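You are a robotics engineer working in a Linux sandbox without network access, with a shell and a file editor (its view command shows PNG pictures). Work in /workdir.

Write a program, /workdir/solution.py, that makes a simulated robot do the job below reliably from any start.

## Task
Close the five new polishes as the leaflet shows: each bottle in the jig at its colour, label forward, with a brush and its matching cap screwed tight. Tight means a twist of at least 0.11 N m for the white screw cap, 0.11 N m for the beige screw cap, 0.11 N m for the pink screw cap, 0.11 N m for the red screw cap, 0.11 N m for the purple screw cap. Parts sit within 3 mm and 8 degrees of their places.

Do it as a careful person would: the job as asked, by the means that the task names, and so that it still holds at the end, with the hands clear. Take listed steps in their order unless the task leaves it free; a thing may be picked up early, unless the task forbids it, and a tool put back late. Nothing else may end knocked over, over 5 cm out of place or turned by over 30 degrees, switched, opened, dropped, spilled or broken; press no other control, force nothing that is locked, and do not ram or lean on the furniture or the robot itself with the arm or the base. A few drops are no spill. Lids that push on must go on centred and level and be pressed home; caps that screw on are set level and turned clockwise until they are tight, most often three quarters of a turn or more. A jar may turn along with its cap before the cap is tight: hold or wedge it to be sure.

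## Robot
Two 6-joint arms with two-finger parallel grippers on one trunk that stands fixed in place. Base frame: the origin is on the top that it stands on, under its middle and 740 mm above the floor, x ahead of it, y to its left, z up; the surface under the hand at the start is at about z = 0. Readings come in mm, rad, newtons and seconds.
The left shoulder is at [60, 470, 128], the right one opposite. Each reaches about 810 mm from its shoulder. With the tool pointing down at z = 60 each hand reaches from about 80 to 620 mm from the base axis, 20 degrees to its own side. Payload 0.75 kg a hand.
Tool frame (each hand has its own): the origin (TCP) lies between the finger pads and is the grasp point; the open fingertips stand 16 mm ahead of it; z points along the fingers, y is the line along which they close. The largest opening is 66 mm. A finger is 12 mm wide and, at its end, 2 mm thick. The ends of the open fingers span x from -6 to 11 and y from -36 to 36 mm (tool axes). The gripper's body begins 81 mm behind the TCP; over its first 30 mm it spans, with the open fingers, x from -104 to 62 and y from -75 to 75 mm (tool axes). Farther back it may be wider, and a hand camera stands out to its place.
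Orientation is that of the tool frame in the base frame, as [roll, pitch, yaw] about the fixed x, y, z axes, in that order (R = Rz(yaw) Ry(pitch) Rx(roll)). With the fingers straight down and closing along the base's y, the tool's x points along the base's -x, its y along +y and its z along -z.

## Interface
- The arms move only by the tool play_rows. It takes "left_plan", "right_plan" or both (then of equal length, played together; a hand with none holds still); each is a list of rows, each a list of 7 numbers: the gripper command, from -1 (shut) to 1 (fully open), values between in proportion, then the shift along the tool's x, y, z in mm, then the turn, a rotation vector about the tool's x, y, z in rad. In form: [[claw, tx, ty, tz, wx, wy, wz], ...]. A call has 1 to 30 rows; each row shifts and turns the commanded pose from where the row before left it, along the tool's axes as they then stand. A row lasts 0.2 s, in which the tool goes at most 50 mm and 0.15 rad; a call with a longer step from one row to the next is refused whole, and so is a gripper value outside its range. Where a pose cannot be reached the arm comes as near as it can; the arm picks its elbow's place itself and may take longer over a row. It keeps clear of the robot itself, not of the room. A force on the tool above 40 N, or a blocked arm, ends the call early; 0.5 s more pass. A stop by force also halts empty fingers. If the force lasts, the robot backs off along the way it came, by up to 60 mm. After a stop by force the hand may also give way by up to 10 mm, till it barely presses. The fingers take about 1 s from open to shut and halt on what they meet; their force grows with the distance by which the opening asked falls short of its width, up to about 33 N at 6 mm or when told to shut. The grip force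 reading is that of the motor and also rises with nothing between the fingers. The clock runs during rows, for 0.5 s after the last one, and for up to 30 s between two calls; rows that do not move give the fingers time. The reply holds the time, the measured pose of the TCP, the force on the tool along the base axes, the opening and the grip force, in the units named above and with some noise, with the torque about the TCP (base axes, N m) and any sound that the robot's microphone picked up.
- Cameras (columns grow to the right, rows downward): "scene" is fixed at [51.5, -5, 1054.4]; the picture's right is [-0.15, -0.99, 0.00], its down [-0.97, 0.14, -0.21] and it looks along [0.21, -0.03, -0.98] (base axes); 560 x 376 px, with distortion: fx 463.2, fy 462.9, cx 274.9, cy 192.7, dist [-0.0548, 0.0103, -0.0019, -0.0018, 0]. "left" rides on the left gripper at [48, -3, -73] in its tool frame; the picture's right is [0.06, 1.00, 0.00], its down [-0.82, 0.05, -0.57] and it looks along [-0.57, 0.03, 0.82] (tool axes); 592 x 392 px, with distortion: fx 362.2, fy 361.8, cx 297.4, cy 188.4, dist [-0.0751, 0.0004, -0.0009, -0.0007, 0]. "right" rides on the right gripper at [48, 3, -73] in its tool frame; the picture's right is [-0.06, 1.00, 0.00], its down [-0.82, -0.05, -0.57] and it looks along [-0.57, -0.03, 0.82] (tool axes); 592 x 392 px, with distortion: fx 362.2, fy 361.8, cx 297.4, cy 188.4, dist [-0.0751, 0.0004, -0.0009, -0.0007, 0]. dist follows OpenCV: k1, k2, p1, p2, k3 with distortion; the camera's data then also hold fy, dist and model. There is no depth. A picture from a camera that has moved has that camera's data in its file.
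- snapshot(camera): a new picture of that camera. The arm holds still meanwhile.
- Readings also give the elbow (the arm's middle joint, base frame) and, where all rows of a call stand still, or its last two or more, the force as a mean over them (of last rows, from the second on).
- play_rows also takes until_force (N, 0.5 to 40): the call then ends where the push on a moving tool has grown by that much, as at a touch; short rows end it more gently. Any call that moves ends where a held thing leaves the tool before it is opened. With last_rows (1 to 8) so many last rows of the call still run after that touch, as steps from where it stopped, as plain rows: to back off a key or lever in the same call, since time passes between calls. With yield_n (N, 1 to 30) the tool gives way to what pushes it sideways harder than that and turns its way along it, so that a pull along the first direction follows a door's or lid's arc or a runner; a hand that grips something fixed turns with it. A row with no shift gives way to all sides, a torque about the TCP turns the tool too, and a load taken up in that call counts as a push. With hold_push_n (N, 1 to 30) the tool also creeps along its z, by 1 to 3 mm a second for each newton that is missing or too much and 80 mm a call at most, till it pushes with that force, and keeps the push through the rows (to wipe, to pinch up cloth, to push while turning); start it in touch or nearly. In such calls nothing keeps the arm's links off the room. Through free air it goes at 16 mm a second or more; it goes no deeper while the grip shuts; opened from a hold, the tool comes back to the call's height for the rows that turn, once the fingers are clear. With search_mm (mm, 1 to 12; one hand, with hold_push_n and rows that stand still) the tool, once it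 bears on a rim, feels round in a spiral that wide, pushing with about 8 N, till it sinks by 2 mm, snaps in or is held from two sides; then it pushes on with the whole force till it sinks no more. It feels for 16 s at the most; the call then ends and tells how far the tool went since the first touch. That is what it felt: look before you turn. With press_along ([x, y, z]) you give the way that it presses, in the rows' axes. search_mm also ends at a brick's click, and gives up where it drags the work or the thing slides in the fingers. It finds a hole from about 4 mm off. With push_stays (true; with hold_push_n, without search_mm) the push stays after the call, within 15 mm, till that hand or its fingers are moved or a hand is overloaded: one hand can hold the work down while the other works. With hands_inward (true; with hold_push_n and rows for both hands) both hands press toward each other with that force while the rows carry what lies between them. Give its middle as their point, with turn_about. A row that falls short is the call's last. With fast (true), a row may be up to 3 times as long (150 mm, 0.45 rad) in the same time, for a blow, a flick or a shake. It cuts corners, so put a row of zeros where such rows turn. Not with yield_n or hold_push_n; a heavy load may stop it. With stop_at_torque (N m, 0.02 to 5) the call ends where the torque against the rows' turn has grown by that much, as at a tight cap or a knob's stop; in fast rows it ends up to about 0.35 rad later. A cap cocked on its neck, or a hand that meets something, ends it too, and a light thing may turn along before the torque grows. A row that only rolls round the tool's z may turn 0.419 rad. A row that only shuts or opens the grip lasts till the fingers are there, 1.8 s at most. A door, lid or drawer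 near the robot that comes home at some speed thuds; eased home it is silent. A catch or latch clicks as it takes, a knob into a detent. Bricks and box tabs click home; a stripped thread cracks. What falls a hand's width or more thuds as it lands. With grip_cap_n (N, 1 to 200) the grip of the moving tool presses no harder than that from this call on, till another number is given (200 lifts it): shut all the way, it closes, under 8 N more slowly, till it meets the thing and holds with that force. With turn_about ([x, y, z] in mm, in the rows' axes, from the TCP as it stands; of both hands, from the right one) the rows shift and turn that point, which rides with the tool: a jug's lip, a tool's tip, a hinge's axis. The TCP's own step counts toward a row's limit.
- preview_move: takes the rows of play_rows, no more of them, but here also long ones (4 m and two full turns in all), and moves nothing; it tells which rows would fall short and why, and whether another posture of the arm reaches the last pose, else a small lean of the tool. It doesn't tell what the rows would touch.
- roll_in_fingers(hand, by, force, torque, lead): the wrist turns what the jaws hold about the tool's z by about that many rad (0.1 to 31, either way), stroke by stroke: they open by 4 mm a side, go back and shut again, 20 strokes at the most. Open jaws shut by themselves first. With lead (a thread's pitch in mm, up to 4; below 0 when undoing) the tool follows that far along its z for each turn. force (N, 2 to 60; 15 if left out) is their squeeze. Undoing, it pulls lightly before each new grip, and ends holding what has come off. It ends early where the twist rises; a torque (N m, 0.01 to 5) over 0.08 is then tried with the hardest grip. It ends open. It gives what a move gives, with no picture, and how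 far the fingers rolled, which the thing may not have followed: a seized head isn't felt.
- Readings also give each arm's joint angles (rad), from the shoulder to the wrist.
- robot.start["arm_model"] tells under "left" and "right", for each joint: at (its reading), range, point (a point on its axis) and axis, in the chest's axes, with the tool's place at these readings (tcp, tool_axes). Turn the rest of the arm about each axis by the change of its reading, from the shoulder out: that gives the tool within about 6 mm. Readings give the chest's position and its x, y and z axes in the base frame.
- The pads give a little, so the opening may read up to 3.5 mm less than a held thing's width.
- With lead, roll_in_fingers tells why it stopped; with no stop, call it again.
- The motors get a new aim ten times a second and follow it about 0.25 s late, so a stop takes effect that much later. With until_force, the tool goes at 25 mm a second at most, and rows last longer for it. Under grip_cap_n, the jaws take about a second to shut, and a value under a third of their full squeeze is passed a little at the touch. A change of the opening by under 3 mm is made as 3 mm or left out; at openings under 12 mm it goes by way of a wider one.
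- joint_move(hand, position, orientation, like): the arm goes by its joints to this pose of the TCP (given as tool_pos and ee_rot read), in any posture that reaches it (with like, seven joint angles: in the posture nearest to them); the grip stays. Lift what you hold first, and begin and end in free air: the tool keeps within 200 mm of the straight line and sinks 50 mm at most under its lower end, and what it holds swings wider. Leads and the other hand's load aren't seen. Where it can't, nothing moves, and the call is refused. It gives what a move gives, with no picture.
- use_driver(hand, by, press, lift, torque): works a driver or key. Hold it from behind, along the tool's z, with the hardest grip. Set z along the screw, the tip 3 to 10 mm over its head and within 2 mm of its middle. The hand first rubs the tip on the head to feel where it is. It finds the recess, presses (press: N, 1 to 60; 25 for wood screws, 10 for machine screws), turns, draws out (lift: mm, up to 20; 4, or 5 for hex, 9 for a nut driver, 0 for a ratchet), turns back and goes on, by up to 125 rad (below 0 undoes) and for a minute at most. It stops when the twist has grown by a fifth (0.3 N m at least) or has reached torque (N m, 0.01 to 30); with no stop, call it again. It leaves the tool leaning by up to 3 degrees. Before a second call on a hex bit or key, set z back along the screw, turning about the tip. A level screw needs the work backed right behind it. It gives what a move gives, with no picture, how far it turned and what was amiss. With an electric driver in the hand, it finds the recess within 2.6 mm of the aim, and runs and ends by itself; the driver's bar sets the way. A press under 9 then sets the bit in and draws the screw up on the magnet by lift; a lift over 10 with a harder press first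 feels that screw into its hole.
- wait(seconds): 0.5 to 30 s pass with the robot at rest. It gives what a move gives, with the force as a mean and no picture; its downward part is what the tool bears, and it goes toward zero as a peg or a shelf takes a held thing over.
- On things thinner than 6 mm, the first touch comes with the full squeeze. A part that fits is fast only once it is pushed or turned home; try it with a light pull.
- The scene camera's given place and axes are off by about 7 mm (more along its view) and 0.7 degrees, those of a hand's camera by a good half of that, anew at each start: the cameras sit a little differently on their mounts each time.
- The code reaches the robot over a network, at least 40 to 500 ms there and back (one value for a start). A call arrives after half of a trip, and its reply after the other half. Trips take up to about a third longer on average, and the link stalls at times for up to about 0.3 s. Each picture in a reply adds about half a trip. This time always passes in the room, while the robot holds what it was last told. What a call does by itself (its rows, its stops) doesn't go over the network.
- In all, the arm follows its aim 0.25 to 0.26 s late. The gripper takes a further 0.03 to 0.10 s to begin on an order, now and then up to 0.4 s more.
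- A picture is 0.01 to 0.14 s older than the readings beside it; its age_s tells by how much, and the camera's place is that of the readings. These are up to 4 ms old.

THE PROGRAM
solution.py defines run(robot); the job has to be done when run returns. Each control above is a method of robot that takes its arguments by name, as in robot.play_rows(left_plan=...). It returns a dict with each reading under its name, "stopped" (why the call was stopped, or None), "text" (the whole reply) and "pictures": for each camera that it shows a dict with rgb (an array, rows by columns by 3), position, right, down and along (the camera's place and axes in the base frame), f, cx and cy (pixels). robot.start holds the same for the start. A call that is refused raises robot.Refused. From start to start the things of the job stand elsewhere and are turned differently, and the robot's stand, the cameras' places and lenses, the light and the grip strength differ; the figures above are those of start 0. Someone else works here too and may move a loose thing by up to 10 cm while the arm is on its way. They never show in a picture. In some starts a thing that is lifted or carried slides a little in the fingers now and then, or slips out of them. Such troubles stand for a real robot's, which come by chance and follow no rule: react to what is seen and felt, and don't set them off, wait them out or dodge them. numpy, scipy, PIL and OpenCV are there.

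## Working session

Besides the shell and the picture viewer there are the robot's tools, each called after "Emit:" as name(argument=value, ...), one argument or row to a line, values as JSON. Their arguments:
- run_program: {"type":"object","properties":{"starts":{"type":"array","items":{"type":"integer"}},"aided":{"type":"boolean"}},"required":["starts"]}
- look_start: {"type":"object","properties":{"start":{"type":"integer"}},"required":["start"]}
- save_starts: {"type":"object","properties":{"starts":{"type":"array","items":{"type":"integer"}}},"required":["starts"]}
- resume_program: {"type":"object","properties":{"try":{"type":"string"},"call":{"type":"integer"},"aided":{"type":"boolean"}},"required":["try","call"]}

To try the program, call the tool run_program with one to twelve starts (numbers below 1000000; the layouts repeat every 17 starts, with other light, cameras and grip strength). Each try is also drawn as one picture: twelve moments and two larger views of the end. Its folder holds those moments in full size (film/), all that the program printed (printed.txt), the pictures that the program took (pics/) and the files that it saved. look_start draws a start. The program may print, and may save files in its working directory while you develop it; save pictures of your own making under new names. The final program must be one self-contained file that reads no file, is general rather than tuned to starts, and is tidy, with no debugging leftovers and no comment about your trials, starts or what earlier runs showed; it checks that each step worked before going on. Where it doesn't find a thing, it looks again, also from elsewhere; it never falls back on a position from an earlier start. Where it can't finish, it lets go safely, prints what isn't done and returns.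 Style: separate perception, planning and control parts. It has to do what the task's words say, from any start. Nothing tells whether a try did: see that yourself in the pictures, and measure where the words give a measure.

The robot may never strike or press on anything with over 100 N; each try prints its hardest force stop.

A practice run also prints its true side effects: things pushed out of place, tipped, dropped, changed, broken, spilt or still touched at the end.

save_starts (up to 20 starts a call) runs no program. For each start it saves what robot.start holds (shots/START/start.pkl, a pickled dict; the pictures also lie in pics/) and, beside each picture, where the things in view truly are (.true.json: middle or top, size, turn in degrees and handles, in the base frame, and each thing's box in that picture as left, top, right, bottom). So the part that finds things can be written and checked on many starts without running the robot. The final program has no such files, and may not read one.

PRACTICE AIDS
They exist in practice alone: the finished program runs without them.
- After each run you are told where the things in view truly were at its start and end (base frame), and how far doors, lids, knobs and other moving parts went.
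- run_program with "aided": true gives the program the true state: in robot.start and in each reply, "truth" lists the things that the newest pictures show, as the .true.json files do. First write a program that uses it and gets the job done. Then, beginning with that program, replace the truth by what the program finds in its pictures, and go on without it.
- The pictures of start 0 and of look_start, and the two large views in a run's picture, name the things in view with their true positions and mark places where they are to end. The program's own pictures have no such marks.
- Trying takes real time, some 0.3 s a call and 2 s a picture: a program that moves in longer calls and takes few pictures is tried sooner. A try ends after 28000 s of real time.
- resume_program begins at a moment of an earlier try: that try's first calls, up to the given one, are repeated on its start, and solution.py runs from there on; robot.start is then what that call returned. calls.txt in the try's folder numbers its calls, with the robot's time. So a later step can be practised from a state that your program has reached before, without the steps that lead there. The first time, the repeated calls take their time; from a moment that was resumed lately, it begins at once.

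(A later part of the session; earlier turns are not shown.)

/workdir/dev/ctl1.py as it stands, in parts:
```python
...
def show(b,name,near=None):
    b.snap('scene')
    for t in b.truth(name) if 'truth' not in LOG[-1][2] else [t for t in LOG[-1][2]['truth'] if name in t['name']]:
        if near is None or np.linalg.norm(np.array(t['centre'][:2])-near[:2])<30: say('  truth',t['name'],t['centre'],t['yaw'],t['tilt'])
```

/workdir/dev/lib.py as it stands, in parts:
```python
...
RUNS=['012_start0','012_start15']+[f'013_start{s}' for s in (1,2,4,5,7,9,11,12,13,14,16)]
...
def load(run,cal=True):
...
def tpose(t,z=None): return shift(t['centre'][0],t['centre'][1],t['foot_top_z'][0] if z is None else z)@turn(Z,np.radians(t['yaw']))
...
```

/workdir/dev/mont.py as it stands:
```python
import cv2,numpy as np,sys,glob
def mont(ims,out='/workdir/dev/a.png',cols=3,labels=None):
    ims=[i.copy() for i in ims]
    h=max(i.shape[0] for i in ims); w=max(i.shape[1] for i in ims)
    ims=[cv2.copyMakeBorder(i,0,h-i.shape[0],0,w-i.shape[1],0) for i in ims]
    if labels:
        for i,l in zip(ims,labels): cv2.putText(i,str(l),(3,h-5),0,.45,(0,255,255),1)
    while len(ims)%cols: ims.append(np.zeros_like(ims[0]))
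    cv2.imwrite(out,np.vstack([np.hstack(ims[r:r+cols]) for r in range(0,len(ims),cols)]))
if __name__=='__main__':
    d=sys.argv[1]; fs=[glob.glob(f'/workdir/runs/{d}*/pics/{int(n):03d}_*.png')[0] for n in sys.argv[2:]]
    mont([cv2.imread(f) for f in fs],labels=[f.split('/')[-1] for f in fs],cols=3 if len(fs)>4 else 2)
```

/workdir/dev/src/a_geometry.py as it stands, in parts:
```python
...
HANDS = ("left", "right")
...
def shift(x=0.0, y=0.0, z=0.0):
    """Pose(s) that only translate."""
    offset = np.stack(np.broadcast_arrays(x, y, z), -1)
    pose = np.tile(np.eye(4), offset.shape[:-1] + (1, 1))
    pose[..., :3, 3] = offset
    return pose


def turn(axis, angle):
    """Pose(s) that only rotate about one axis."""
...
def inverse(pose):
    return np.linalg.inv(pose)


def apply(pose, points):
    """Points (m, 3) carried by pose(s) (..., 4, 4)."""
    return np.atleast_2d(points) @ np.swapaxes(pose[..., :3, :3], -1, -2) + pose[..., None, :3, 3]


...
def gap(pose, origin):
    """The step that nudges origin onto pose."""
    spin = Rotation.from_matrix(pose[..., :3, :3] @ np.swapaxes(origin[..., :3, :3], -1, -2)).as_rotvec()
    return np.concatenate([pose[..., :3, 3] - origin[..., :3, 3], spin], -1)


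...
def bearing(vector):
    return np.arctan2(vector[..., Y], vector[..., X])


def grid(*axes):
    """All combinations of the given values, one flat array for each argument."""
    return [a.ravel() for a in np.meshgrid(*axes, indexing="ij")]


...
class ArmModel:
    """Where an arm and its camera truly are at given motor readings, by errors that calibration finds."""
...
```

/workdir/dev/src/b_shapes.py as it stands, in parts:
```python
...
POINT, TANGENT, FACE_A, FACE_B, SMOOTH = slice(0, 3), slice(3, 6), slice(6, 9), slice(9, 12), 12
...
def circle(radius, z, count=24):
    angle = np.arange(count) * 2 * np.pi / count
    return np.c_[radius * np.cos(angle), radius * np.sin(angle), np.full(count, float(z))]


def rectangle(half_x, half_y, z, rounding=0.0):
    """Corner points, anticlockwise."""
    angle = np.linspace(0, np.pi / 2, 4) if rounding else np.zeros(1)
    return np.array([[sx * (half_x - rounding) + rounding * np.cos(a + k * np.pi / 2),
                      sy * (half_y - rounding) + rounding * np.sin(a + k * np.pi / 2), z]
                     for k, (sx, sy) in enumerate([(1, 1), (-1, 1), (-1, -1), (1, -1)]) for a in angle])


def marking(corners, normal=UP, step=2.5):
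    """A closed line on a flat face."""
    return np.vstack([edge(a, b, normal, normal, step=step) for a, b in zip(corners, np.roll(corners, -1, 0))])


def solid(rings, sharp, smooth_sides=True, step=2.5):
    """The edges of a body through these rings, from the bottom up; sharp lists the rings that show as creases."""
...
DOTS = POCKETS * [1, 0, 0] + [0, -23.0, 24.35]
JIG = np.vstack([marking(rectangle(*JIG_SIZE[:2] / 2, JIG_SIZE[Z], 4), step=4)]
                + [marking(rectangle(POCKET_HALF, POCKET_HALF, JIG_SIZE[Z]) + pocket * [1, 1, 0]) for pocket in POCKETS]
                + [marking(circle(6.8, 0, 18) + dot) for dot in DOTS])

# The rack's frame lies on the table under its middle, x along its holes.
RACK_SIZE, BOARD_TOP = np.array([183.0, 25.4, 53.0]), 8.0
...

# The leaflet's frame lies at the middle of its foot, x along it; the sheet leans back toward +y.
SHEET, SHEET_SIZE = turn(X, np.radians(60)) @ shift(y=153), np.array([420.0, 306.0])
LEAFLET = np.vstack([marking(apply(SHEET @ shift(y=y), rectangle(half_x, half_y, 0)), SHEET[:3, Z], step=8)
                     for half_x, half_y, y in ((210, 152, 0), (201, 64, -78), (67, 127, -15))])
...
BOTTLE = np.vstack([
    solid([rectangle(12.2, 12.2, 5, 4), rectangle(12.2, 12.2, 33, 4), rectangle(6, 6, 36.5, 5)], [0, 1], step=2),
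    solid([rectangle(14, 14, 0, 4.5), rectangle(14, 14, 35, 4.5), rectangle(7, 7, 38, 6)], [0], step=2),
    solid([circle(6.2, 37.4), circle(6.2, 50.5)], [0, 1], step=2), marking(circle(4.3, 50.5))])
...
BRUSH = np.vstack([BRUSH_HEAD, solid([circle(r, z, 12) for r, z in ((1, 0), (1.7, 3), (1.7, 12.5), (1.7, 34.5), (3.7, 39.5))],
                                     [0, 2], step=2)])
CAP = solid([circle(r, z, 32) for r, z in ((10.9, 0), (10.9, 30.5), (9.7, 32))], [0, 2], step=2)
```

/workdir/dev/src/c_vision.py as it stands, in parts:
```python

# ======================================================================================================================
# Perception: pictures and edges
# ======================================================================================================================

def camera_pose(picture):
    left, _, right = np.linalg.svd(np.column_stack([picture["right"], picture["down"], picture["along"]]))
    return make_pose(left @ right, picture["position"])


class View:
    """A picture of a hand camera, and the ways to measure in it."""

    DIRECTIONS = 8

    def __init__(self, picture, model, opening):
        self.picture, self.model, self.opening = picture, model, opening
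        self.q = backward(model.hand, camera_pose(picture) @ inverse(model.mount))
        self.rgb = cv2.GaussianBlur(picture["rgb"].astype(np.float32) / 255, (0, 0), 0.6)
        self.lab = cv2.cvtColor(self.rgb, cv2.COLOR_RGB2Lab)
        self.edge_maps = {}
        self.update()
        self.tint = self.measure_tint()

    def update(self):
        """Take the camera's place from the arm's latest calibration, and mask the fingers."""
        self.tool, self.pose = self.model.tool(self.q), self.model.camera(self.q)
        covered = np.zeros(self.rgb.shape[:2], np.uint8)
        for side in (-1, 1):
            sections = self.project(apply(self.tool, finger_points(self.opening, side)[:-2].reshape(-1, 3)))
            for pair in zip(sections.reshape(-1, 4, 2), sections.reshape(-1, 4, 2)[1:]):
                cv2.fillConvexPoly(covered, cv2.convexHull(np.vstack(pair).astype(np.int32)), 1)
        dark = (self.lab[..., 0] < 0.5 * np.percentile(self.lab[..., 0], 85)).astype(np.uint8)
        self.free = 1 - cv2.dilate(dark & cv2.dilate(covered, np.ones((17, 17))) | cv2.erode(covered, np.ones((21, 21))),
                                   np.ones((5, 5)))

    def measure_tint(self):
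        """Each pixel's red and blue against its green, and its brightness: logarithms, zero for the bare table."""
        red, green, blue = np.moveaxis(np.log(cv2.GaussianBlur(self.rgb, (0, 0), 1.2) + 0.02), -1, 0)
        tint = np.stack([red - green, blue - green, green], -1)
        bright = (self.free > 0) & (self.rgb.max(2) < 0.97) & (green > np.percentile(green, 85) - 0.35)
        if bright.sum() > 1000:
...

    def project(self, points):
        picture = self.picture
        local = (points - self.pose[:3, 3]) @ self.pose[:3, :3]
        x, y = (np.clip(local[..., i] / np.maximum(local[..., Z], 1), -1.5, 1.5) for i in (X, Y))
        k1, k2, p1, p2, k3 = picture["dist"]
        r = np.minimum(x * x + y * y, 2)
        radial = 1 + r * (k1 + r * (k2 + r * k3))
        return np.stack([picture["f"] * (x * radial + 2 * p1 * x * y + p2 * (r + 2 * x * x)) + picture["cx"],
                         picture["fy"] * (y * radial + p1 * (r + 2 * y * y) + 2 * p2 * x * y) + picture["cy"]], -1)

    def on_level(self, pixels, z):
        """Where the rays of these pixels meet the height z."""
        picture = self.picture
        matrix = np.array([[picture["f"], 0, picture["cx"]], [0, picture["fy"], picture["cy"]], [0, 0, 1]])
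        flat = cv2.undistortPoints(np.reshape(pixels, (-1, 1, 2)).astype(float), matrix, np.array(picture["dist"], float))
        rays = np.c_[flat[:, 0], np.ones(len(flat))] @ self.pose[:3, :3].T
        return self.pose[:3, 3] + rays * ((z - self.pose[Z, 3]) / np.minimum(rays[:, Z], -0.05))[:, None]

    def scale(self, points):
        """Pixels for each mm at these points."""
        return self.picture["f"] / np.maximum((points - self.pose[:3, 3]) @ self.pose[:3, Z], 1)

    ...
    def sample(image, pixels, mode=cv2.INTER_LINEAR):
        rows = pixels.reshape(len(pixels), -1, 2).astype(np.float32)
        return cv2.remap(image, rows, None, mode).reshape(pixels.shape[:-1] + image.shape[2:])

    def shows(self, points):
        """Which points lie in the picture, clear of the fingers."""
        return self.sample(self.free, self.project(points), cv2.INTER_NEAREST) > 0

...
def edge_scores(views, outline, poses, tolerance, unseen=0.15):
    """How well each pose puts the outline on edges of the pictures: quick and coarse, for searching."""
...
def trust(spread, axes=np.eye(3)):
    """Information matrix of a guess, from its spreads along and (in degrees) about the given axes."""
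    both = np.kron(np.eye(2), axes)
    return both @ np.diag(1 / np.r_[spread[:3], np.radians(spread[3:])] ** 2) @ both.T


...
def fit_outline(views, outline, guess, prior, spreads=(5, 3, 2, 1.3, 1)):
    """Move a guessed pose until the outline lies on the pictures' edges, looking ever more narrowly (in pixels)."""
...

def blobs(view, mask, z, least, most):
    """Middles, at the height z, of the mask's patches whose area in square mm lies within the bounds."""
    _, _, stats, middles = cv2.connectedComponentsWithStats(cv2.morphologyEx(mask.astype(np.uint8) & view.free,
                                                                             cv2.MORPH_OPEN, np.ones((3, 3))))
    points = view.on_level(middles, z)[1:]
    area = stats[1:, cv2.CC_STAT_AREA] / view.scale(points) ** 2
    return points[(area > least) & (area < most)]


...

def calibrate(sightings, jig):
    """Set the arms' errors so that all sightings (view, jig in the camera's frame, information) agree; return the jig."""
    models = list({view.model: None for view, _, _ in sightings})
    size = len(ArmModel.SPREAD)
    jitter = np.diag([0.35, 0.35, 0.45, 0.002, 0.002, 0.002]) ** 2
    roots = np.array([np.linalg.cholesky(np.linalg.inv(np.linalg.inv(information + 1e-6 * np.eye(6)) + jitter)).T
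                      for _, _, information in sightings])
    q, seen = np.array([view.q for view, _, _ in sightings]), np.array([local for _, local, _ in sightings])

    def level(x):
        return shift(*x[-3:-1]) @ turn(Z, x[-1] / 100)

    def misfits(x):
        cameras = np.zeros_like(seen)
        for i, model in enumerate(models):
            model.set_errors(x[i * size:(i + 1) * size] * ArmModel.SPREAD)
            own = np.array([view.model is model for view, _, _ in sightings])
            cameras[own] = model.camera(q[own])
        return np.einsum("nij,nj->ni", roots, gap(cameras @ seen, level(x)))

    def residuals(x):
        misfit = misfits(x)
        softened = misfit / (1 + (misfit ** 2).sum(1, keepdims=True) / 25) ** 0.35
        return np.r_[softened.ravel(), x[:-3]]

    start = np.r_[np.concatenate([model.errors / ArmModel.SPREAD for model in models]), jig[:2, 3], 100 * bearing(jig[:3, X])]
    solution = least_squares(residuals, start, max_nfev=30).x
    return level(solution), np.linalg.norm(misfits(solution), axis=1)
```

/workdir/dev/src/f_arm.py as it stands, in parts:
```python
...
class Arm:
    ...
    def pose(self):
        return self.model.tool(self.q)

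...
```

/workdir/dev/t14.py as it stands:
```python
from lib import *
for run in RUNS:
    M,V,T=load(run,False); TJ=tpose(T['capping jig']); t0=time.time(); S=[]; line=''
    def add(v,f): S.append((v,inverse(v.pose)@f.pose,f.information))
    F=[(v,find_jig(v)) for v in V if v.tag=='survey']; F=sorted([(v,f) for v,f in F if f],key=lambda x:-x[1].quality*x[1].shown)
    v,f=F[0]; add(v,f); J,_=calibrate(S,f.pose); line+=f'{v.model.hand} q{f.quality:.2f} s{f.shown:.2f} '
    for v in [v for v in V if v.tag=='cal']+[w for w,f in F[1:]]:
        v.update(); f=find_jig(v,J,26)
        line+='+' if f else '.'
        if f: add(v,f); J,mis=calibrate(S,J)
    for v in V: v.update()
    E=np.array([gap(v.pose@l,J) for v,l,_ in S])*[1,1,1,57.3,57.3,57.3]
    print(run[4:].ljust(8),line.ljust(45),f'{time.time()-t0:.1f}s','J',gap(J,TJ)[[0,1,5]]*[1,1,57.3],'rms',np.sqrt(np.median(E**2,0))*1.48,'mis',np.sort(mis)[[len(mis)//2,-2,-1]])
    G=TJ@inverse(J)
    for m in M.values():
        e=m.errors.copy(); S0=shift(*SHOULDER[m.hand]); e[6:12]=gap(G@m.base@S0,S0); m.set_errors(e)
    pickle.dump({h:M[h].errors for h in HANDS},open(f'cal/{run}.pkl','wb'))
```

View /workdir/dev/a.png

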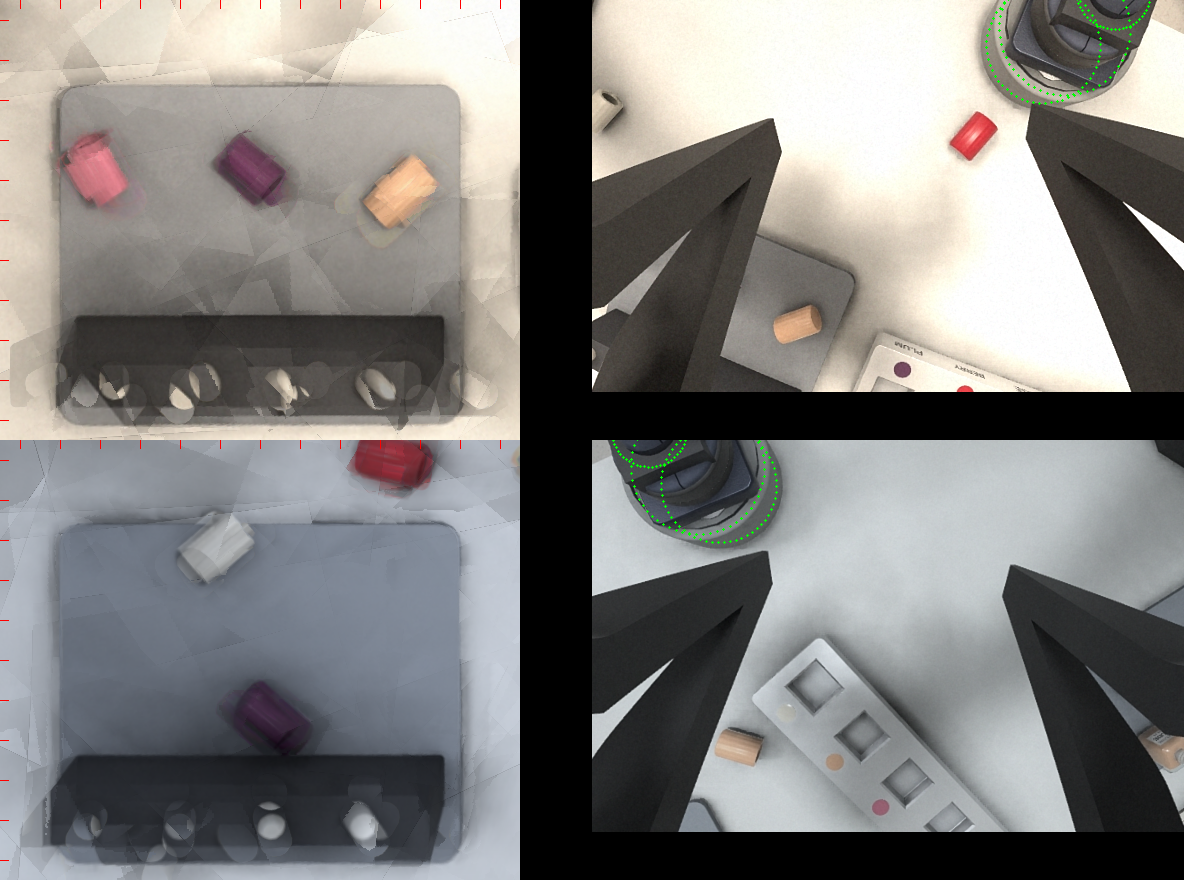

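```bash
cd /workdir/dev/src; mv d_space.py e_space.py; mv f_arm.py g_arm.py; python - <<'E'
p='b_shapes.py'; s=open(p).read()
a=s.index("# The rack's frame"); b=s.index("# The leaflet's frame")
s=s[:a]+'''# The rack's frame lies on the table under its middle, x along its holes; the board that bears it extends toward +y.
RACK_SIZE, BOARD_SIZE, BOARD_MIDDLE = np.array([183.0, 25.4, 53.0]), np.array([200.0, 170.0, 8.0]), np.array([0, 43.0, 0])
BOARD_TOP = BOARD_SIZE[Z]
HOLES = np.array([[(i - 2) * 37.0, 0.0, 12.5] for i in range(5)])
RACK = np.vstack([solid([rectangle(*RACK_SIZE[:2] / 2, z) for z in (BOARD_TOP, RACK_SIZE[Z])], [0, 1], False, step=4),
                  marking(rectangle(*BOARD_SIZE[:2] / 2, BOARD_TOP, 10) + BOARD_MIDDLE, step=10)])

'''+s[b:]
s+='''

COLOURS = ("white", "beige", "pink", "red", "purple")    # in the order of the jig's pockets
WHITE = 0


@dataclass(frozen=True, eq=False)
class Kind:
    name: str
    outline: np.ndarray
    core: np.ndarray        # points behind which the part shows its colour
    radius: float           # half of the width that the fingers meet
    height: float
    square: bool
    rests: tuple            # the ways it can rest: its axis's angle from the vertical (degrees), its middle's height

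    @property
    def middle(self):
        return shift(z=self.height / 2)


def core(radius, zs):
    return np.vstack([circle(radius, z, 4) for z in zs])


BOTTLES = Kind("bottle", BOTTLE, core(9, (8, 19, 30)), 14.0, 51.0, True, ((0, 25.5), (90, 14.0)))
BRUSHES = Kind("brush", BRUSH, core(2.5, (43, 48)), 5.7, 51.0, False, ((87, 4.8),))
CAPS = Kind("cap", CAP, core(7, (5, 16, 27)), 10.9, 32.0, False, ((0, 16.0), (90, 10.9), (72, 12.0)))
'''
open(p,'w').write(s)

p='c_vision.py'; s=open(p).read()
s=s.replace('''        self.tint = self.measure_tint()
''','''        self.tint = self.measure_tint()
        self.colours = self.name_colours()
''')
s=s.replace('''    def project(self, points):''','''    def name_colours(self):
        """For each pixel, the index of its colour among COLOURS, or -1."""
        strength = np.hypot(self.tint[..., 0], self.tint[..., 1])
        hue = np.degrees(np.arctan2(self.tint[..., 1], self.tint[..., 0]))
        colours = np.full(hue.shape, -1, np.float32)
        for index, (hues, strengths, darkest) in enumerate(PALETTE):
            colours[(hue > hues[0]) & (hue <= hues[1]) & (strength > strengths[0]) & (strength <= strengths[1])
                    & (self.tint[..., 2] > darkest) & (self.free > 0)] = index
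        return colours

    def project(self, points):''')
s=s.replace('''def camera_pose(picture):''','''# For each of COLOURS: the range of its hue in degrees, that of its strength, and its least brightness.
PALETTE = (((-95, -35), (0.022, 0.11), -0.9), ((-65, -15), (0.11, 0.5), -1.4), ((12, 29), (0.15, 0.62), -1.6),
           ((-10, 12), (0.2, 3.0), -3.0), ((29, 65), (0.12, 1.2), -3.0))


def camera_pose(picture):''')
a=s.index("def blobs(")
tail=s[a:]; s=s[:a].rstrip()+'\n'
open(p,'w').write(s)
cal=tail[tail.index("def calibrate("):]
open('d_things.py','w').write('''

# ======================================================================================================================
# Perception: finding the things
# ======================================================================================================================

def blobs(view, mask, z, least, most):
    """Middles, at the height z, of the mask's patches whose area in square mm lies within the bounds."""
    mask = cv2.morphologyEx(mask.astype(np.uint8) & view.free, cv2.MORPH_OPEN, np.ones((3, 3)))
    _, _, stats, middles = cv2.connectedComponentsWithStats(cv2.morphologyEx(mask, cv2.MORPH_CLOSE, np.ones((5, 5))))
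    points = view.on_level(np.nan_to_num(middles), z)[1:]
    area = stats[1:, cv2.CC_STAT_AREA] / view.scale(points) ** 2
    return points[(area > least) & (area < most)]


def colour_scores(views, points, poses, colour):
    """For each pose, the share of these points that show in this colour (one index for all, or one for each)."""
    placed = apply(poses, points)
    agree = sum((view.sample(view.colours + 1, view.project(placed), cv2.INTER_NEAREST) == colour + 1).sum(1) for view in views)
    return agree / (sum(view.shows(placed).sum(1) for view in views) + 0.2 * len(points))


def row_poses(points, places):
    """Level poses that put two neighbours in a row of places on two of the points."""
    pitch = np.linalg.norm(places[1] - places[0])
    return [shift(*(a + b)[:2] / 2) @ turn(Z, bearing(b - a)) @ shift(*-(p + q)[:2] / 2)
            for a, b in itertools.permutations(points, 2) if abs(np.linalg.norm(b - a) / pitch - 1) < 0.15
            for p, q in zip(places, places[1:])]


def on_table(slide, spin):
    """The prior for a thing that is known to lie flat at its height."""
    return trust([slide, slide, 0.3, 0.1, 0.1, spin])


def find_jig(view, near=None):
    """The jig in one picture, by its row of coloured dots, trusting the camera's place only roughly."""
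    guesses = row_poses(blobs(view, view.colours > WHITE, DOTS[0, Z], 30, 300), DOTS) + ([] if near is None else [near])
    if not guesses:
        return None
    dots, colours = np.vstack([circle(3, 0, 4) + dot for dot in DOTS[1:]]), np.repeat(np.arange(1, 5), 4)
    scores = edge_scores([view], JIG[::2], np.array(guesses), 7) + colour_scores([view], dots, np.array(guesses), colours)
    fits = [fit_outline([view], JIG, guesses[i], trust([12, 12, 12, 3, 3, 4]), (7, 5, 3, 2, 1.3, 1))
            for i in np.argsort(-scores)[:3]]
    fits = [fit for fit in fits if fit.quality > 0.45 and fit.shown > 0.3
            and colour_scores([view], dots, fit.pose[None], colours)[0] > 0.4]
    return max(fits, key=lambda fit: fit.quality * (fit.shown + 1), default=None)


'''+cal+'''

def find_leaflet(views):
    """The leaflet, by its cream sheet and its frames; it may stand anywhere ahead and face the robot more or less."""
    sheet = apply(SHEET, np.column_stack(grid(np.linspace(-195, 195, 14), np.linspace(-145, 40, 8), [0])))
    around = np.column_stack(grid(np.linspace(-240, 240, 13), [-15], [0]))
    around = np.vstack([around, apply(SHEET, np.column_stack(grid([-225, 225], np.linspace(-140, 0, 4), [0])))])
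    best = shift(450) @ turn(Z, -np.pi / 2)
    for reach, angle, count in ((np.array([180, 300]), 0.7, 15), (np.array([30, 45]), 0.1, 9), (np.array([9, 12]), 0.03, 7)):
        x, y, yaw = grid(*(np.linspace(-r, r, count) for r in (*reach, angle)))
        poses = shift(x, y) @ best @ turn(Z, yaw)
        placed = apply(poses, np.vstack([sheet, around]))
        cream = [np.where(view.shows(placed), view.sample(view.colours, view.project(placed), cv2.INTER_NEAREST) == WHITE, 0.5)
                 - 0.5 for view in views]
        scores = sum(cream) @ np.r_[np.ones(len(sheet)), np.full(len(around), -2.0)]
        best = poses[np.argmax(scores)]
    fit = fit_outline(views, LEAFLET, best, on_table(10, 3), (7, 4, 2))
    return fit.pose if colour_scores(views, sheet, fit.pose[None], WHITE)[0] > 0.4 else None


def find_rack(views):
    """The black rack, by the row of bright brush heads on it."""
    guesses = []
    for view in views:
        heads = HOLES + [0, 0, 47]
        guesses += row_poses(blobs(view, view.tint[..., 2] > -1.0, heads[0, Z], 50, 300), heads)
    if not guesses:
        return None
    scores = edge_scores(views, RACK[::2], np.array(guesses), 7, unseen=1.0)
    fits = [fit_outline(views, RACK, guesses[i], on_table(6, 3), (5, 3, 1.5)) for i in np.argsort(-scores)[:3]]
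    best = max(fits, key=lambda fit: fit.quality)
    return best.pose if best.quality > 0.4 else None


def cover(view, kind, colour, pose):
    """The part's silhouette in pixels that show, the share of them in its colour, and that share just around it."""
    hull = cv2.convexHull(view.project(apply(pose, kind.outline[::3, POINT])).astype(np.int32))
    pace = max(2, round(2.0 * view.scale(pose[:3, 3])))
    inside, near, far = (np.zeros(view.free.shape, np.uint8) for _ in range(3))
    for mask, width in ((inside, 1), (near, 2 * pace), (far, 5 * pace)):
        cv2.polylines(cv2.fillConvexPoly(mask, hull, 1), [hull], True, 1, width)
    inside, ring, match = (inside & view.free) > 0, (far & ~near & view.free) > 0, view.colours == colour
    return inside.sum(), (match & inside).sum() / (inside.sum() + 1), (match & ring).sum() / (ring.sum() + 1)


def likeness(views, kind, colour, fit):
    """How much the pictures look like this part at the fitted pose: about 1 for the part itself, under 0.6 for none."""
    area, fill, spill = np.array([cover(view, kind, colour, fit.pose) for view in views]).T
    fill, spill = (area @ share / (area.sum() + 1) for share in (fill, spill))
    return fit.quality, fill, spill


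def best_views(views, point, count):
    """The sharpest few views that show the neighbourhood of a point."""
    around = point + circle(14, 0, 8)
    worth = [view.shows(around).mean() ** 3 * view.scale(point) for view in views]
    return [views[i] for i in np.argsort(worth)[::-1][:count] if worth[i] > 0.1]


def rest_poses(kind, point):
    """All ways in which a part may rest, on the table or a board, with its middle about above the point."""
    poses = []
    for (tilt, height), level in itertools.product(kind.rests, (0.0, BOARD_TOP)):
        span = 2 * np.pi if tilt else np.pi / 2 if kind.square else 0.1
        x, y, yaw = grid(np.arange(-9, 10, 3), np.arange(-9, 10, 3), np.arange(0, span, np.pi / 12))
        poses.append(shift(point[X] + x, point[Y] + y, level + height) @ turn(Z, yaw) @ turn(Y, np.radians(tilt)))
    return np.concatenate(poses) @ inverse(kind.middle)


def refit(views, kind, pose, slide=3.0, spreads=(3, 2, 1.3, 1)):
    """Fit a resting part about its middle. An upright one stays upright, and one that lies does not roll."""
    upright = abs(pose[Z, Z]) > 0.95
    spins = [0.2, 0.2, 8 if kind.square else 0.2] if upright else [8, 0.3 if kind.square else 5, 0.2]
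    prior = trust([slide] * 3 + spins, pose[:3, :3])
    prior[Z, Z] += 1 / 1.5 ** 2
    centred = kind.outline - np.r_[0, 0, kind.height / 2, np.zeros(10)]
    fit = fit_outline(views, centred, pose @ kind.middle, prior, spreads)
    fit.pose = fit.pose @ inverse(kind.middle)
    return fit


def colour_spots(views, colour, z=20.0, least=170):
    """Places where patches of this colour and of a part's size show."""
    points = [p for view in views for p in blobs(view, view.colours == colour, z, least, 2600)]
    spots = []
    for point in points:
        if all(np.linalg.norm(point - spot) > 14 for spot in spots):
            spots.append(np.median([p for p in points if np.linalg.norm(p - point) < 14], 0))
    return spots


def fit_part(views, kind, colour, point):
    """The best fit of a part that rests near the point, and its likeness."""
    views = best_views(views, point, 4)
    if not views:
        return None, (0,0,0)
    poses = rest_poses(kind, point)
    colour_score = colour_scores(views, kind.core, poses, colour)
    keep = np.argsort(-colour_score)[:len(poses) // 3]
    scores = edge_scores(views, kind.outline[::3], poses[keep], 3) + 0.3 * colour_score[keep]
    fits = [refit(views, kind, poses[keep[i]]) for i in np.argsort(-scores)[:4]]
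    return max(((fit, likeness(views, kind, colour, fit)) for fit in fits), key=lambda pair: pair[1][0]+.3*pair[1][1]-pair[1][2])
''')
E
cd ..; sed -i 's/find_jig(v,J,26)/find_jig(v,J)/' t14.py; python t14.py; cat > t28.py <<'E'
from lib import *
ims=[]
for run in RUNS:
    M,V,T=load(run); S=[v for v in V if v.tag=='survey']; t0=time.time()
    L=find_leaflet(S); t1=time.time(); R=find_rack(S); t2=time.time()
    B=np.array([t['centre'] for k,t in T.items() if 'brush' in k])
    print(run,None if L is None else (L[:2,3],np.degrees(bearing(L[:3,X])).round(1)),f'{t1-t0:.1f}s', None if R is None else (np.linalg.norm(apply(R,HOLES)[:,None,:2]-B[None,:,:2],axis=2).min(1),np.degrees(bearing(R[:3,X])).round(1)),f'{t2-t1:.1f}s')
    if L is not None and len(ims)<9:
        v=max(V,key=lambda v:v.shows(apply(L,LEAFLET[:,POINT])).sum()); im=v.picture['rgb'][...,::-1].copy()
        for u in v.project(apply(L,LEAFLET[:,POINT])): cv2.circle(im,tuple(np.round(u).astype(int)),1,(0,255,0),-1)
        ims.append(im)
mont(ims)
E
python t28.py
```

```text
start0   right q0.85 s0.62 +++++++++++++++++++++++     10.0s J [0.95 4.48 0.53] rms [0.18 0.16 0.35 0.15 0.28 0.05] mis [ 0.99  3.78 13.98]
start15  left q0.80 s0.84 +++++++++++++++++++++++++    10.9s J [3.66 0.65 0.22] rms [0.12 0.2  0.24 0.34 0.2  0.07] mis [1.06 1.7  2.5 ]
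start1   right q0.85 s0.62 ++++++++++++++++++.++       9.8s J [-6.92 -0.27  0.16] rms [0.2  0.14 0.23 0.12 0.25 0.04] mis [ 0.91  2.96 19.62]
start2   left q0.84 s0.78 ++++++++++...++++++++++++    10.1s J [-6.16 -2.74 -0.77] rms [0.23 0.13 0.27 0.18 0.23 0.1 ] mis [ 0.9  22.88 45.  ]
start4   left q0.77 s0.78 +++++++++++++++++++++        8.6s J [ 1.86 -2.14  0.04] rms [0.16 0.31 0.32 0.41 0.25 0.1 ] mis [1.06 1.53 1.55]
start5   left q0.79 s0.88 ++++++++++++++++++.+++       8.9s J [ 0.06 -0.1   0.  ] rms [0.25 0.15 0.31 0.06 0.31 0.04] mis [1.03 2.   3.69]
start7   left q0.73 s0.70 ++++++++++++++++++++++++     9.9s J [-0.46  0.87 -0.04] rms [0.2  0.17 0.44 0.16 0.37 0.07] mis [0.93 1.71 1.79]
start9   right q0.78 s0.73 ++++++++++++++++++++++      8.9s J [ 2.88 -0.09 -0.43] rms [0.13 0.16 0.19 0.11 0.18 0.08] mis [0.74 1.41 1.61]
start11  right q0.84 s0.76 +++++++++++++++++++++       8.3s J [-5.13 -2.22 -0.12] rms [0.3  0.19 0.29 0.18 0.53 0.04] mis [  1.14   9.73 291.62]
start12  left q0.81 s0.72 +++++++++++++++++++++++      8.8s J [-2.3   2.15  0.3 ] rms [0.17 0.17 0.32 0.36 0.19 0.09] mis [0.87 1.65 2.08]
start13  left q0.85 s0.84 +++++++++++++++++++++        8.5s J [-4.85  2.11  0.43] rms [0.25 0.23 0.27 0.14 0.36 0.06] mis [0.96 1.89 3.08]
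start14  right q0.81 s0.84 ++++++++.+++++++++++++      9.2s J [ 1.68 -3.19 -0.55] rms [0.25 0.12 0.32 0.14 0.36 0.08] mis [1.21 2.21 2.28]
start16  right q0.84 s0.67 +++++++++++++++++++++++++   11.1s J [-3.11  0.21  0.41] rms [0.2  0.18 0.31 0.13 0.33 0.05] mis [0.92 1.89 4.8 ]
012_start0 (array([483.74,  20.33]), np.float64(-79.2)) 1.0s None 0.0s
012_start15 (array([405.45, -12.43]), np.float64(-84.6)) 0.9s (array([1.09, 1.01, 0.94, 0.86, 0.79]), np.float64(89.9)) 1.5s
013_start1 (array([454.2 ,  20.39]), np.float64(-84.7)) 0.9s (array([0.37, 0.36, 0.35, 0.34, 0.34]), np.float64(90.1)) 1.5s
013_start2 (array([414.57,  76.96]), np.float64(-80.5)) 0.8s None 0.0s
013_start4 (array([405.13, -10.83]), np.float64(-102.0)) 0.8s (array([1.49, 1.34, 1.2 , 1.07, 0.93]), np.float64(89.8)) 1.4s
013_start5 (array([467.79,  99.55]), np.float64(-97.9)) 0.8s None 0.0s
013_start7 (array([421.92,  90.47]), np.float64(-91.8)) 0.8s None 0.0s
013_start9 (array([448.03,  -1.32]), np.float64(-87.6)) 0.8s None 1.4s
013_start11 (array([468.14, -55.91]), np.float64(-93.6)) 0.7s None 1.4s
013_start12 (array([465.73,  99.73]), np.float64(-84.3)) 0.8s None 0.0s
013_start13 (array([424.13,  69.77]), np.float64(-100.7)) 0.8s (array([1.22, 1.11, 1.01, 0.92, 0.83]), np.float64(89.8)) 1.5s
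013_start14 (array([336.34,  -0.16]), np.float64(-86.4)) 0.8s (array([0.38, 0.12, 0.45, 0.61, 0.28]), np.float64(82.6)) 1.4s
013_start16 (array([381.96,  78.24]), np.float64(-89.8)) 0.8s (array([1.7 , 1.59, 1.48, 1.37, 1.27]), np.float64(89.8)) 1.4s
```

View /workdir/dev/a.png

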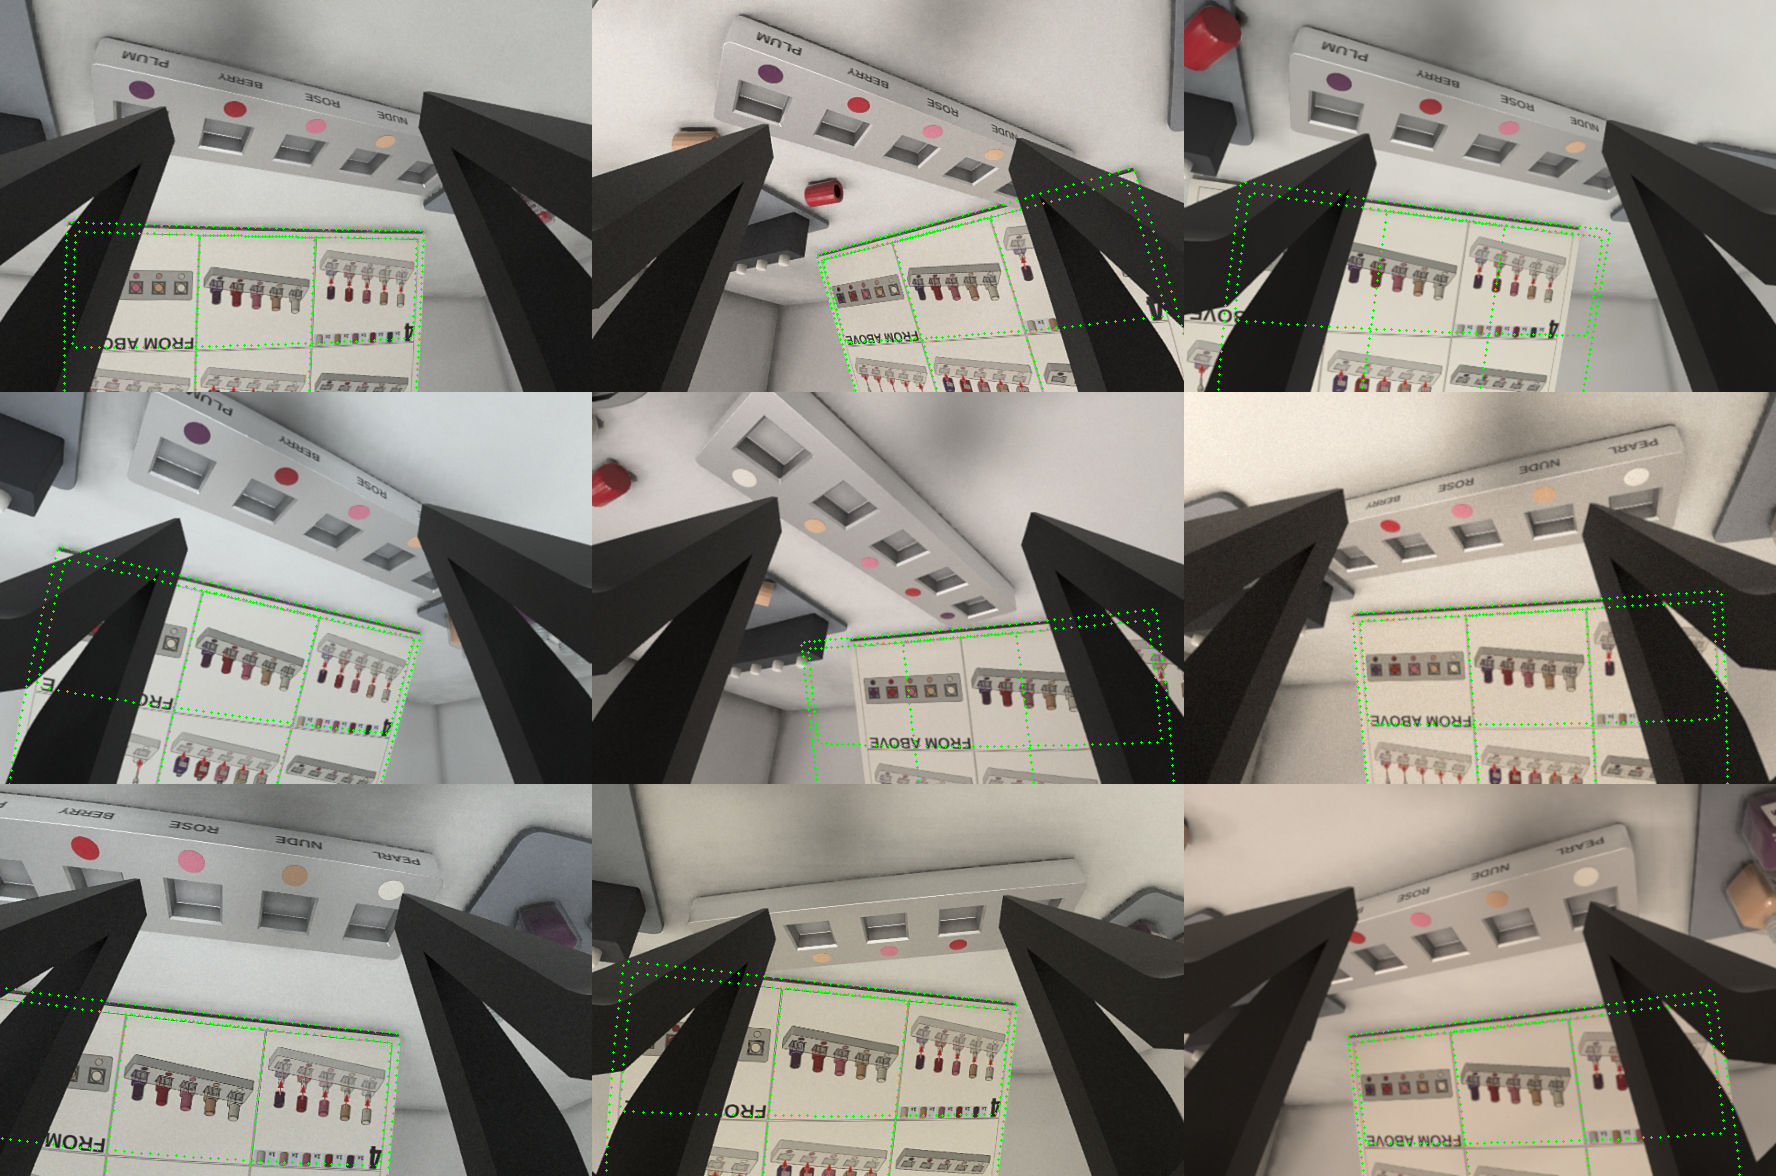

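```bash
cd /workdir/dev; cat > t29.py <<'E'
from lib import *
ims=[]
for run in ('012_start0','013_start1','013_start2','013_start11'):
    M,V,T=load(run); TJ=tpose(T['capping jig'])
    for v in V:
        if v.tag in('cal','survey'):
            f=find_jig(v,TJ)
            if f and np.abs(gap(f.pose,TJ)*[1,1,1,57,57,57]).max()>2.5:
                print(run,v.tag,gap(f.pose,TJ)*[1,1,1,57,57,57],f.quality,f.shown)
                im=v.picture['rgb'][...,::-1].copy()
                for u in v.project(apply(f.pose,JIG[:,POINT])): cv2.circle(im,tuple(np.round(u).astype(int)),1,(0,255,0),-1)
                ims.append(im)
ims=ims[:6]
for run in ('012_start0','013_start2','013_start5'):
    M,V,T=load(run); v=V[7]; im=v.picture['rgb'][...,::-1].copy(); im[(v.tint[...,2]>-1)&(v.free>0)]//=np.array([1,1,2],np.uint8); im[v.free==0]=(0,0,100); ims.append(im)
mont(ims)
E
python t29.py
```

```text
012_start0 survey [-3.19 -1.27 -6.23 -3.34  2.39  0.84] 0.5320936296855922 0.46946564885406594
013_start1 survey [-1.64  0.29 -6.57  2.65  1.21 -1.12] 0.5260545126085201 0.3969465648847387
013_start1 survey [-3.7  -1.46 -6.43 -3.62  0.37  1.5 ] 0.512282806526607 0.5057251908387296
013_start2 cal [0.82 2.38 2.81 0.29 0.5  0.3 ] 0.7681005539960799 0.7958015267160385
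013_start2 cal [ 4.33 12.03 12.63  2.1  -0.51  0.32] 0.7328066008776567 0.6679389312964352
013_start2 cal [-2.71 -6.24 -6.02 -0.79  0.7   0.07] 0.7359660912098794 0.7270992366398338
013_start11 survey [-2.2  -1.11 -2.32 -2.53  2.26  0.83] 0.5242348005798555 0.454198473281576
```

View /workdir/dev/a.png

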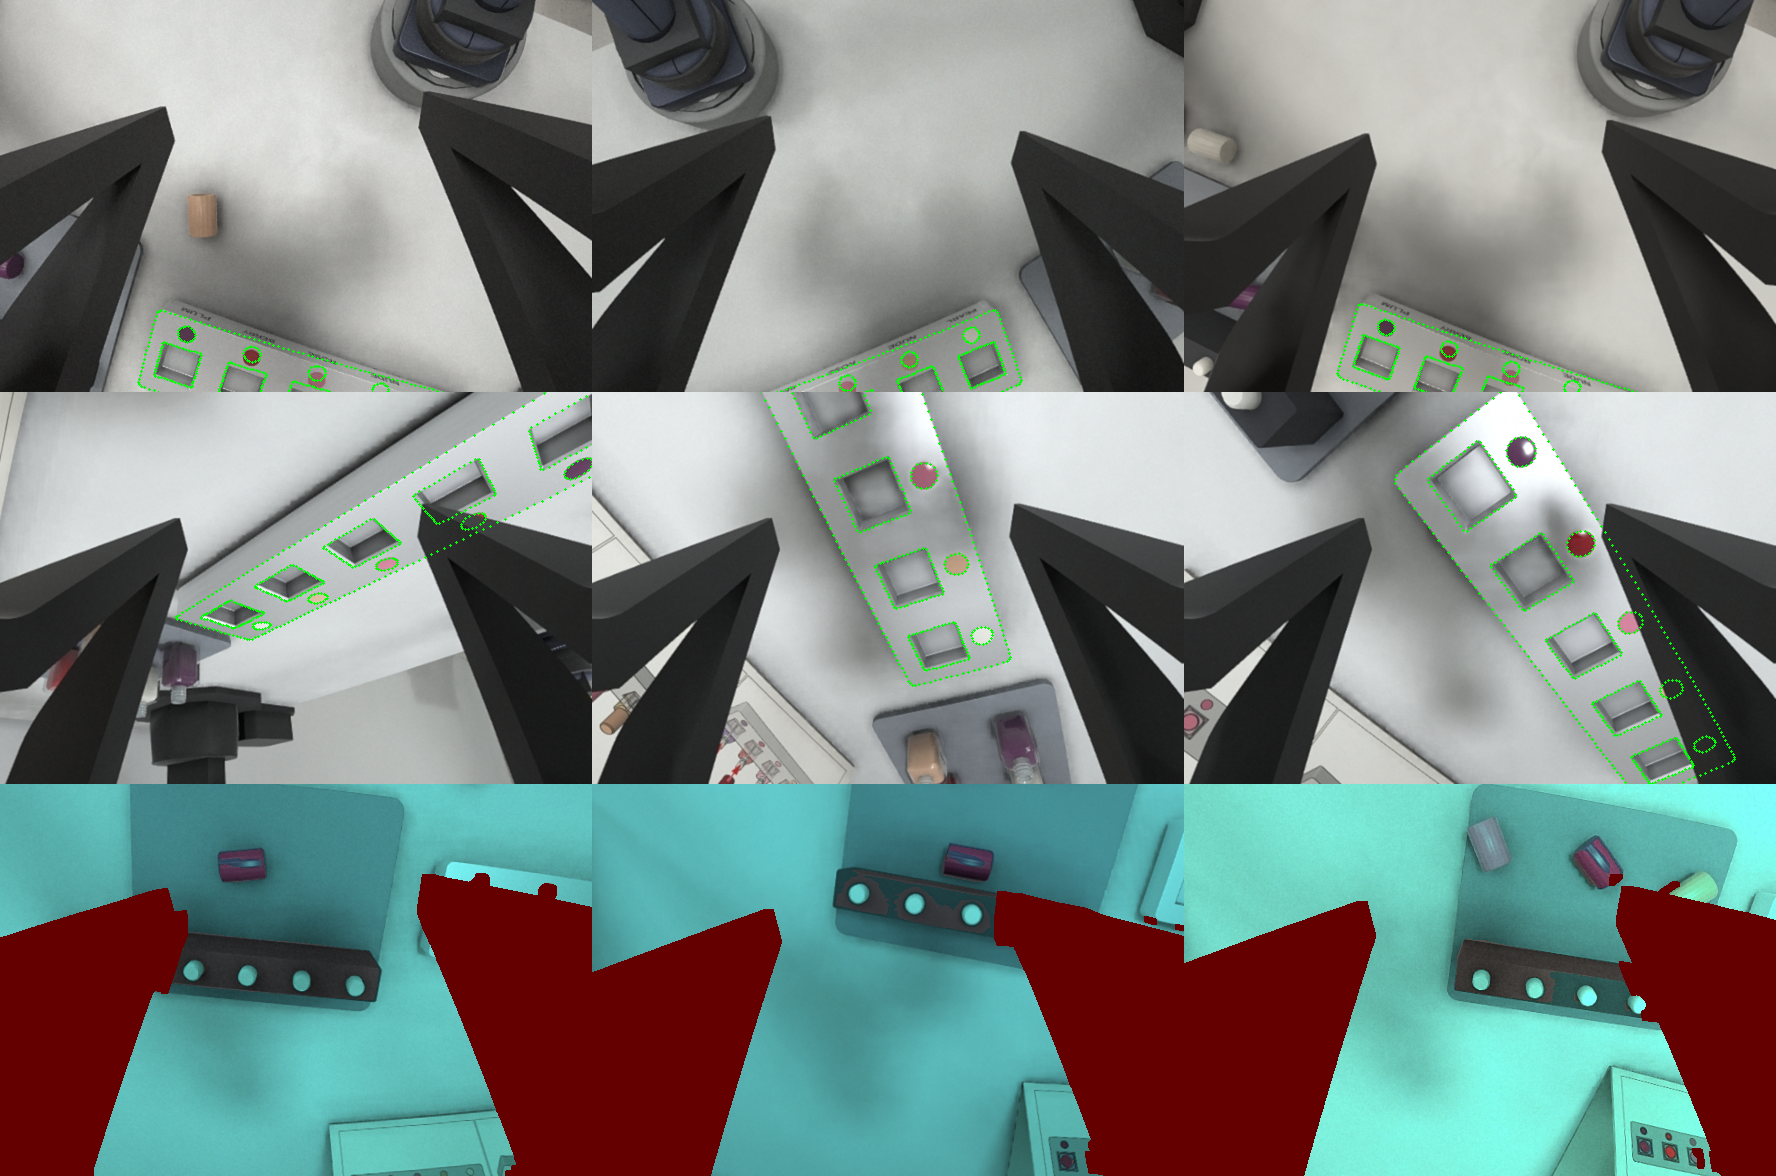

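```bash
cd /workdir/dev; sed -i 's/fit.quality > 0.45 and fit.shown > 0.3/fit.quality > 0.6 and fit.shown > 0.35/' src/d_things.py; cat > t30.py <<'E'
from lib import *
run='013_start2'
M,V,T=load(run,False); TJ=tpose(T['capping jig']); S=[]
for v in V:
    if v.tag in('cal','survey'):
        f=find_jig(v); 
        if f: S.append((v,inverse(v.pose)@f.pose,f.information))
        if v.model.hand=='right': print(v.tag,v.q,None if f is None else (gap(f.pose,TJ)*[1,1,1,57,57,57],round(f.quality,2)),v.picture['age_s'])
J,mis=calibrate(S,TJ); print(mis)
for h in HANDS: print(M[h].errors/ArmModel.SPREAD)
for v,l,_ in S:
    v.update()
    if v.model.hand=='right': print(gap(v.pose@l,J)*[1,1,1,57,57,57])
E
python t30.py
```

```text
survey [ 0.26 -0.22  1.92  0.05  1.71  0.18] None 0.052
survey [0.71 0.03 1.62 0.12 1.72 0.5 ] None 0.029
survey [0.96 0.48 0.98 0.16 1.89 0.71] (array([-9.57, 31.03, 16.37,  4.53,  1.6 ,  0.08]), np.float64(0.83)) 0.028
survey [1.24 0.4  1.18 0.39 1.93 0.88] (array([-16.8 ,  29.6 ,  11.64,   5.5 ,   1.95,  -1.47]), np.float64(0.77)) 0.025
survey [ 1.07 -0.14  1.85  0.32  1.83  0.68] None 0.035
survey [ 0.38 -0.29  2.01  0.14  1.92  0.23] None 0.029
cal [ 0.89  0.99  0.46  0.51  1.69 -1.52] None 0.05
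cal [ 0.85  0.37  1.39  0.28  1.38 -1.6 ] None 0.027
cal [ 0.93  0.21  1.72  0.41  0.97 -1.09] None 0.038
cal [ 1.24  0.35  1.13 -0.    1.65  0.02] (array([-19.49,  32.83,  12.69,   5.52,   1.94,   0.52]), np.float64(0.78)) 0.041
cal [ 1.27  0.92  0.34 -0.    1.88  0.01] None 0.05
cal [1.17 0.54 1.17 0.03 1.6  0.18] (array([-16.09,  18.35,   4.56,   4.87,   2.01,  -0.36]), np.float64(0.74)) 0.026
cal [ 1.55  0.19  1.71 -0.42  1.01  1.12] (array([-23.17,  18.95,   2.68,   3.38,   3.04,  -0.17]), np.float64(0.7)) 0.039
cal [1.11 0.53 1.14 0.24 1.57 1.15] (array([-8.94, 24.94, 12.43,  5.44,  0.85, -1.12]), np.float64(0.84)) 0.054
cal [ 1.44  0.65  0.96 -0.21  1.37  0.94] (array([-17.05,  22.46,  -0.18,   4.28,   2.2 ,   0.52]), np.float64(0.71)) 0.032
cal [ 1.32  0.77  0.67 -0.    1.7   1.46] (array([-14.79,  24.54,   2.75,   4.89,   1.73,   0.67]), np.float64(0.66)) 0.044
[ 0.58  0.65  1.05  3.09  2.33  0.31  0.76  0.91  1.02  2.19  0.96  0.78  0.6   1.07  0.91  0.87  1.15 22.33  1.53  0.6   0.63  1.36]
[-1.15 -0.01 -0.41  0.05 -0.    0.07 -0.23 -0.19  0.02 -0.24  0.46 -0.1  -0.21 -0.21  0.81  0.03 -0.96  0.03]
[ 0.7   1.15  0.47 -1.48  1.83  0.59  0.23  0.19 -0.35 -0.77  0.18  0.06  0.1  -0.32 -0.52 -0.41  1.31  0.13]
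[-0.58 -0.43 -0.93 -1.18  1.44  0.16]
[-0.11  0.01  0.16  0.01  0.12 -0.01]
[-0.15  0.28  0.16  0.08  0.34  0.13]
[-2.63 -6.09 -5.91 -0.73  0.64  0.11]
[ 0.19 -0.23  0.15 -0.22  0.08 -0.38]
[-0.07 -0.16  0.22  0.09  0.09  0.01]
[ 0.07 -0.06 -0.15 -0.05 -0.12 -0.09]
[ 0.12  0.26  0.09  0.19 -0.13  0.14]
```

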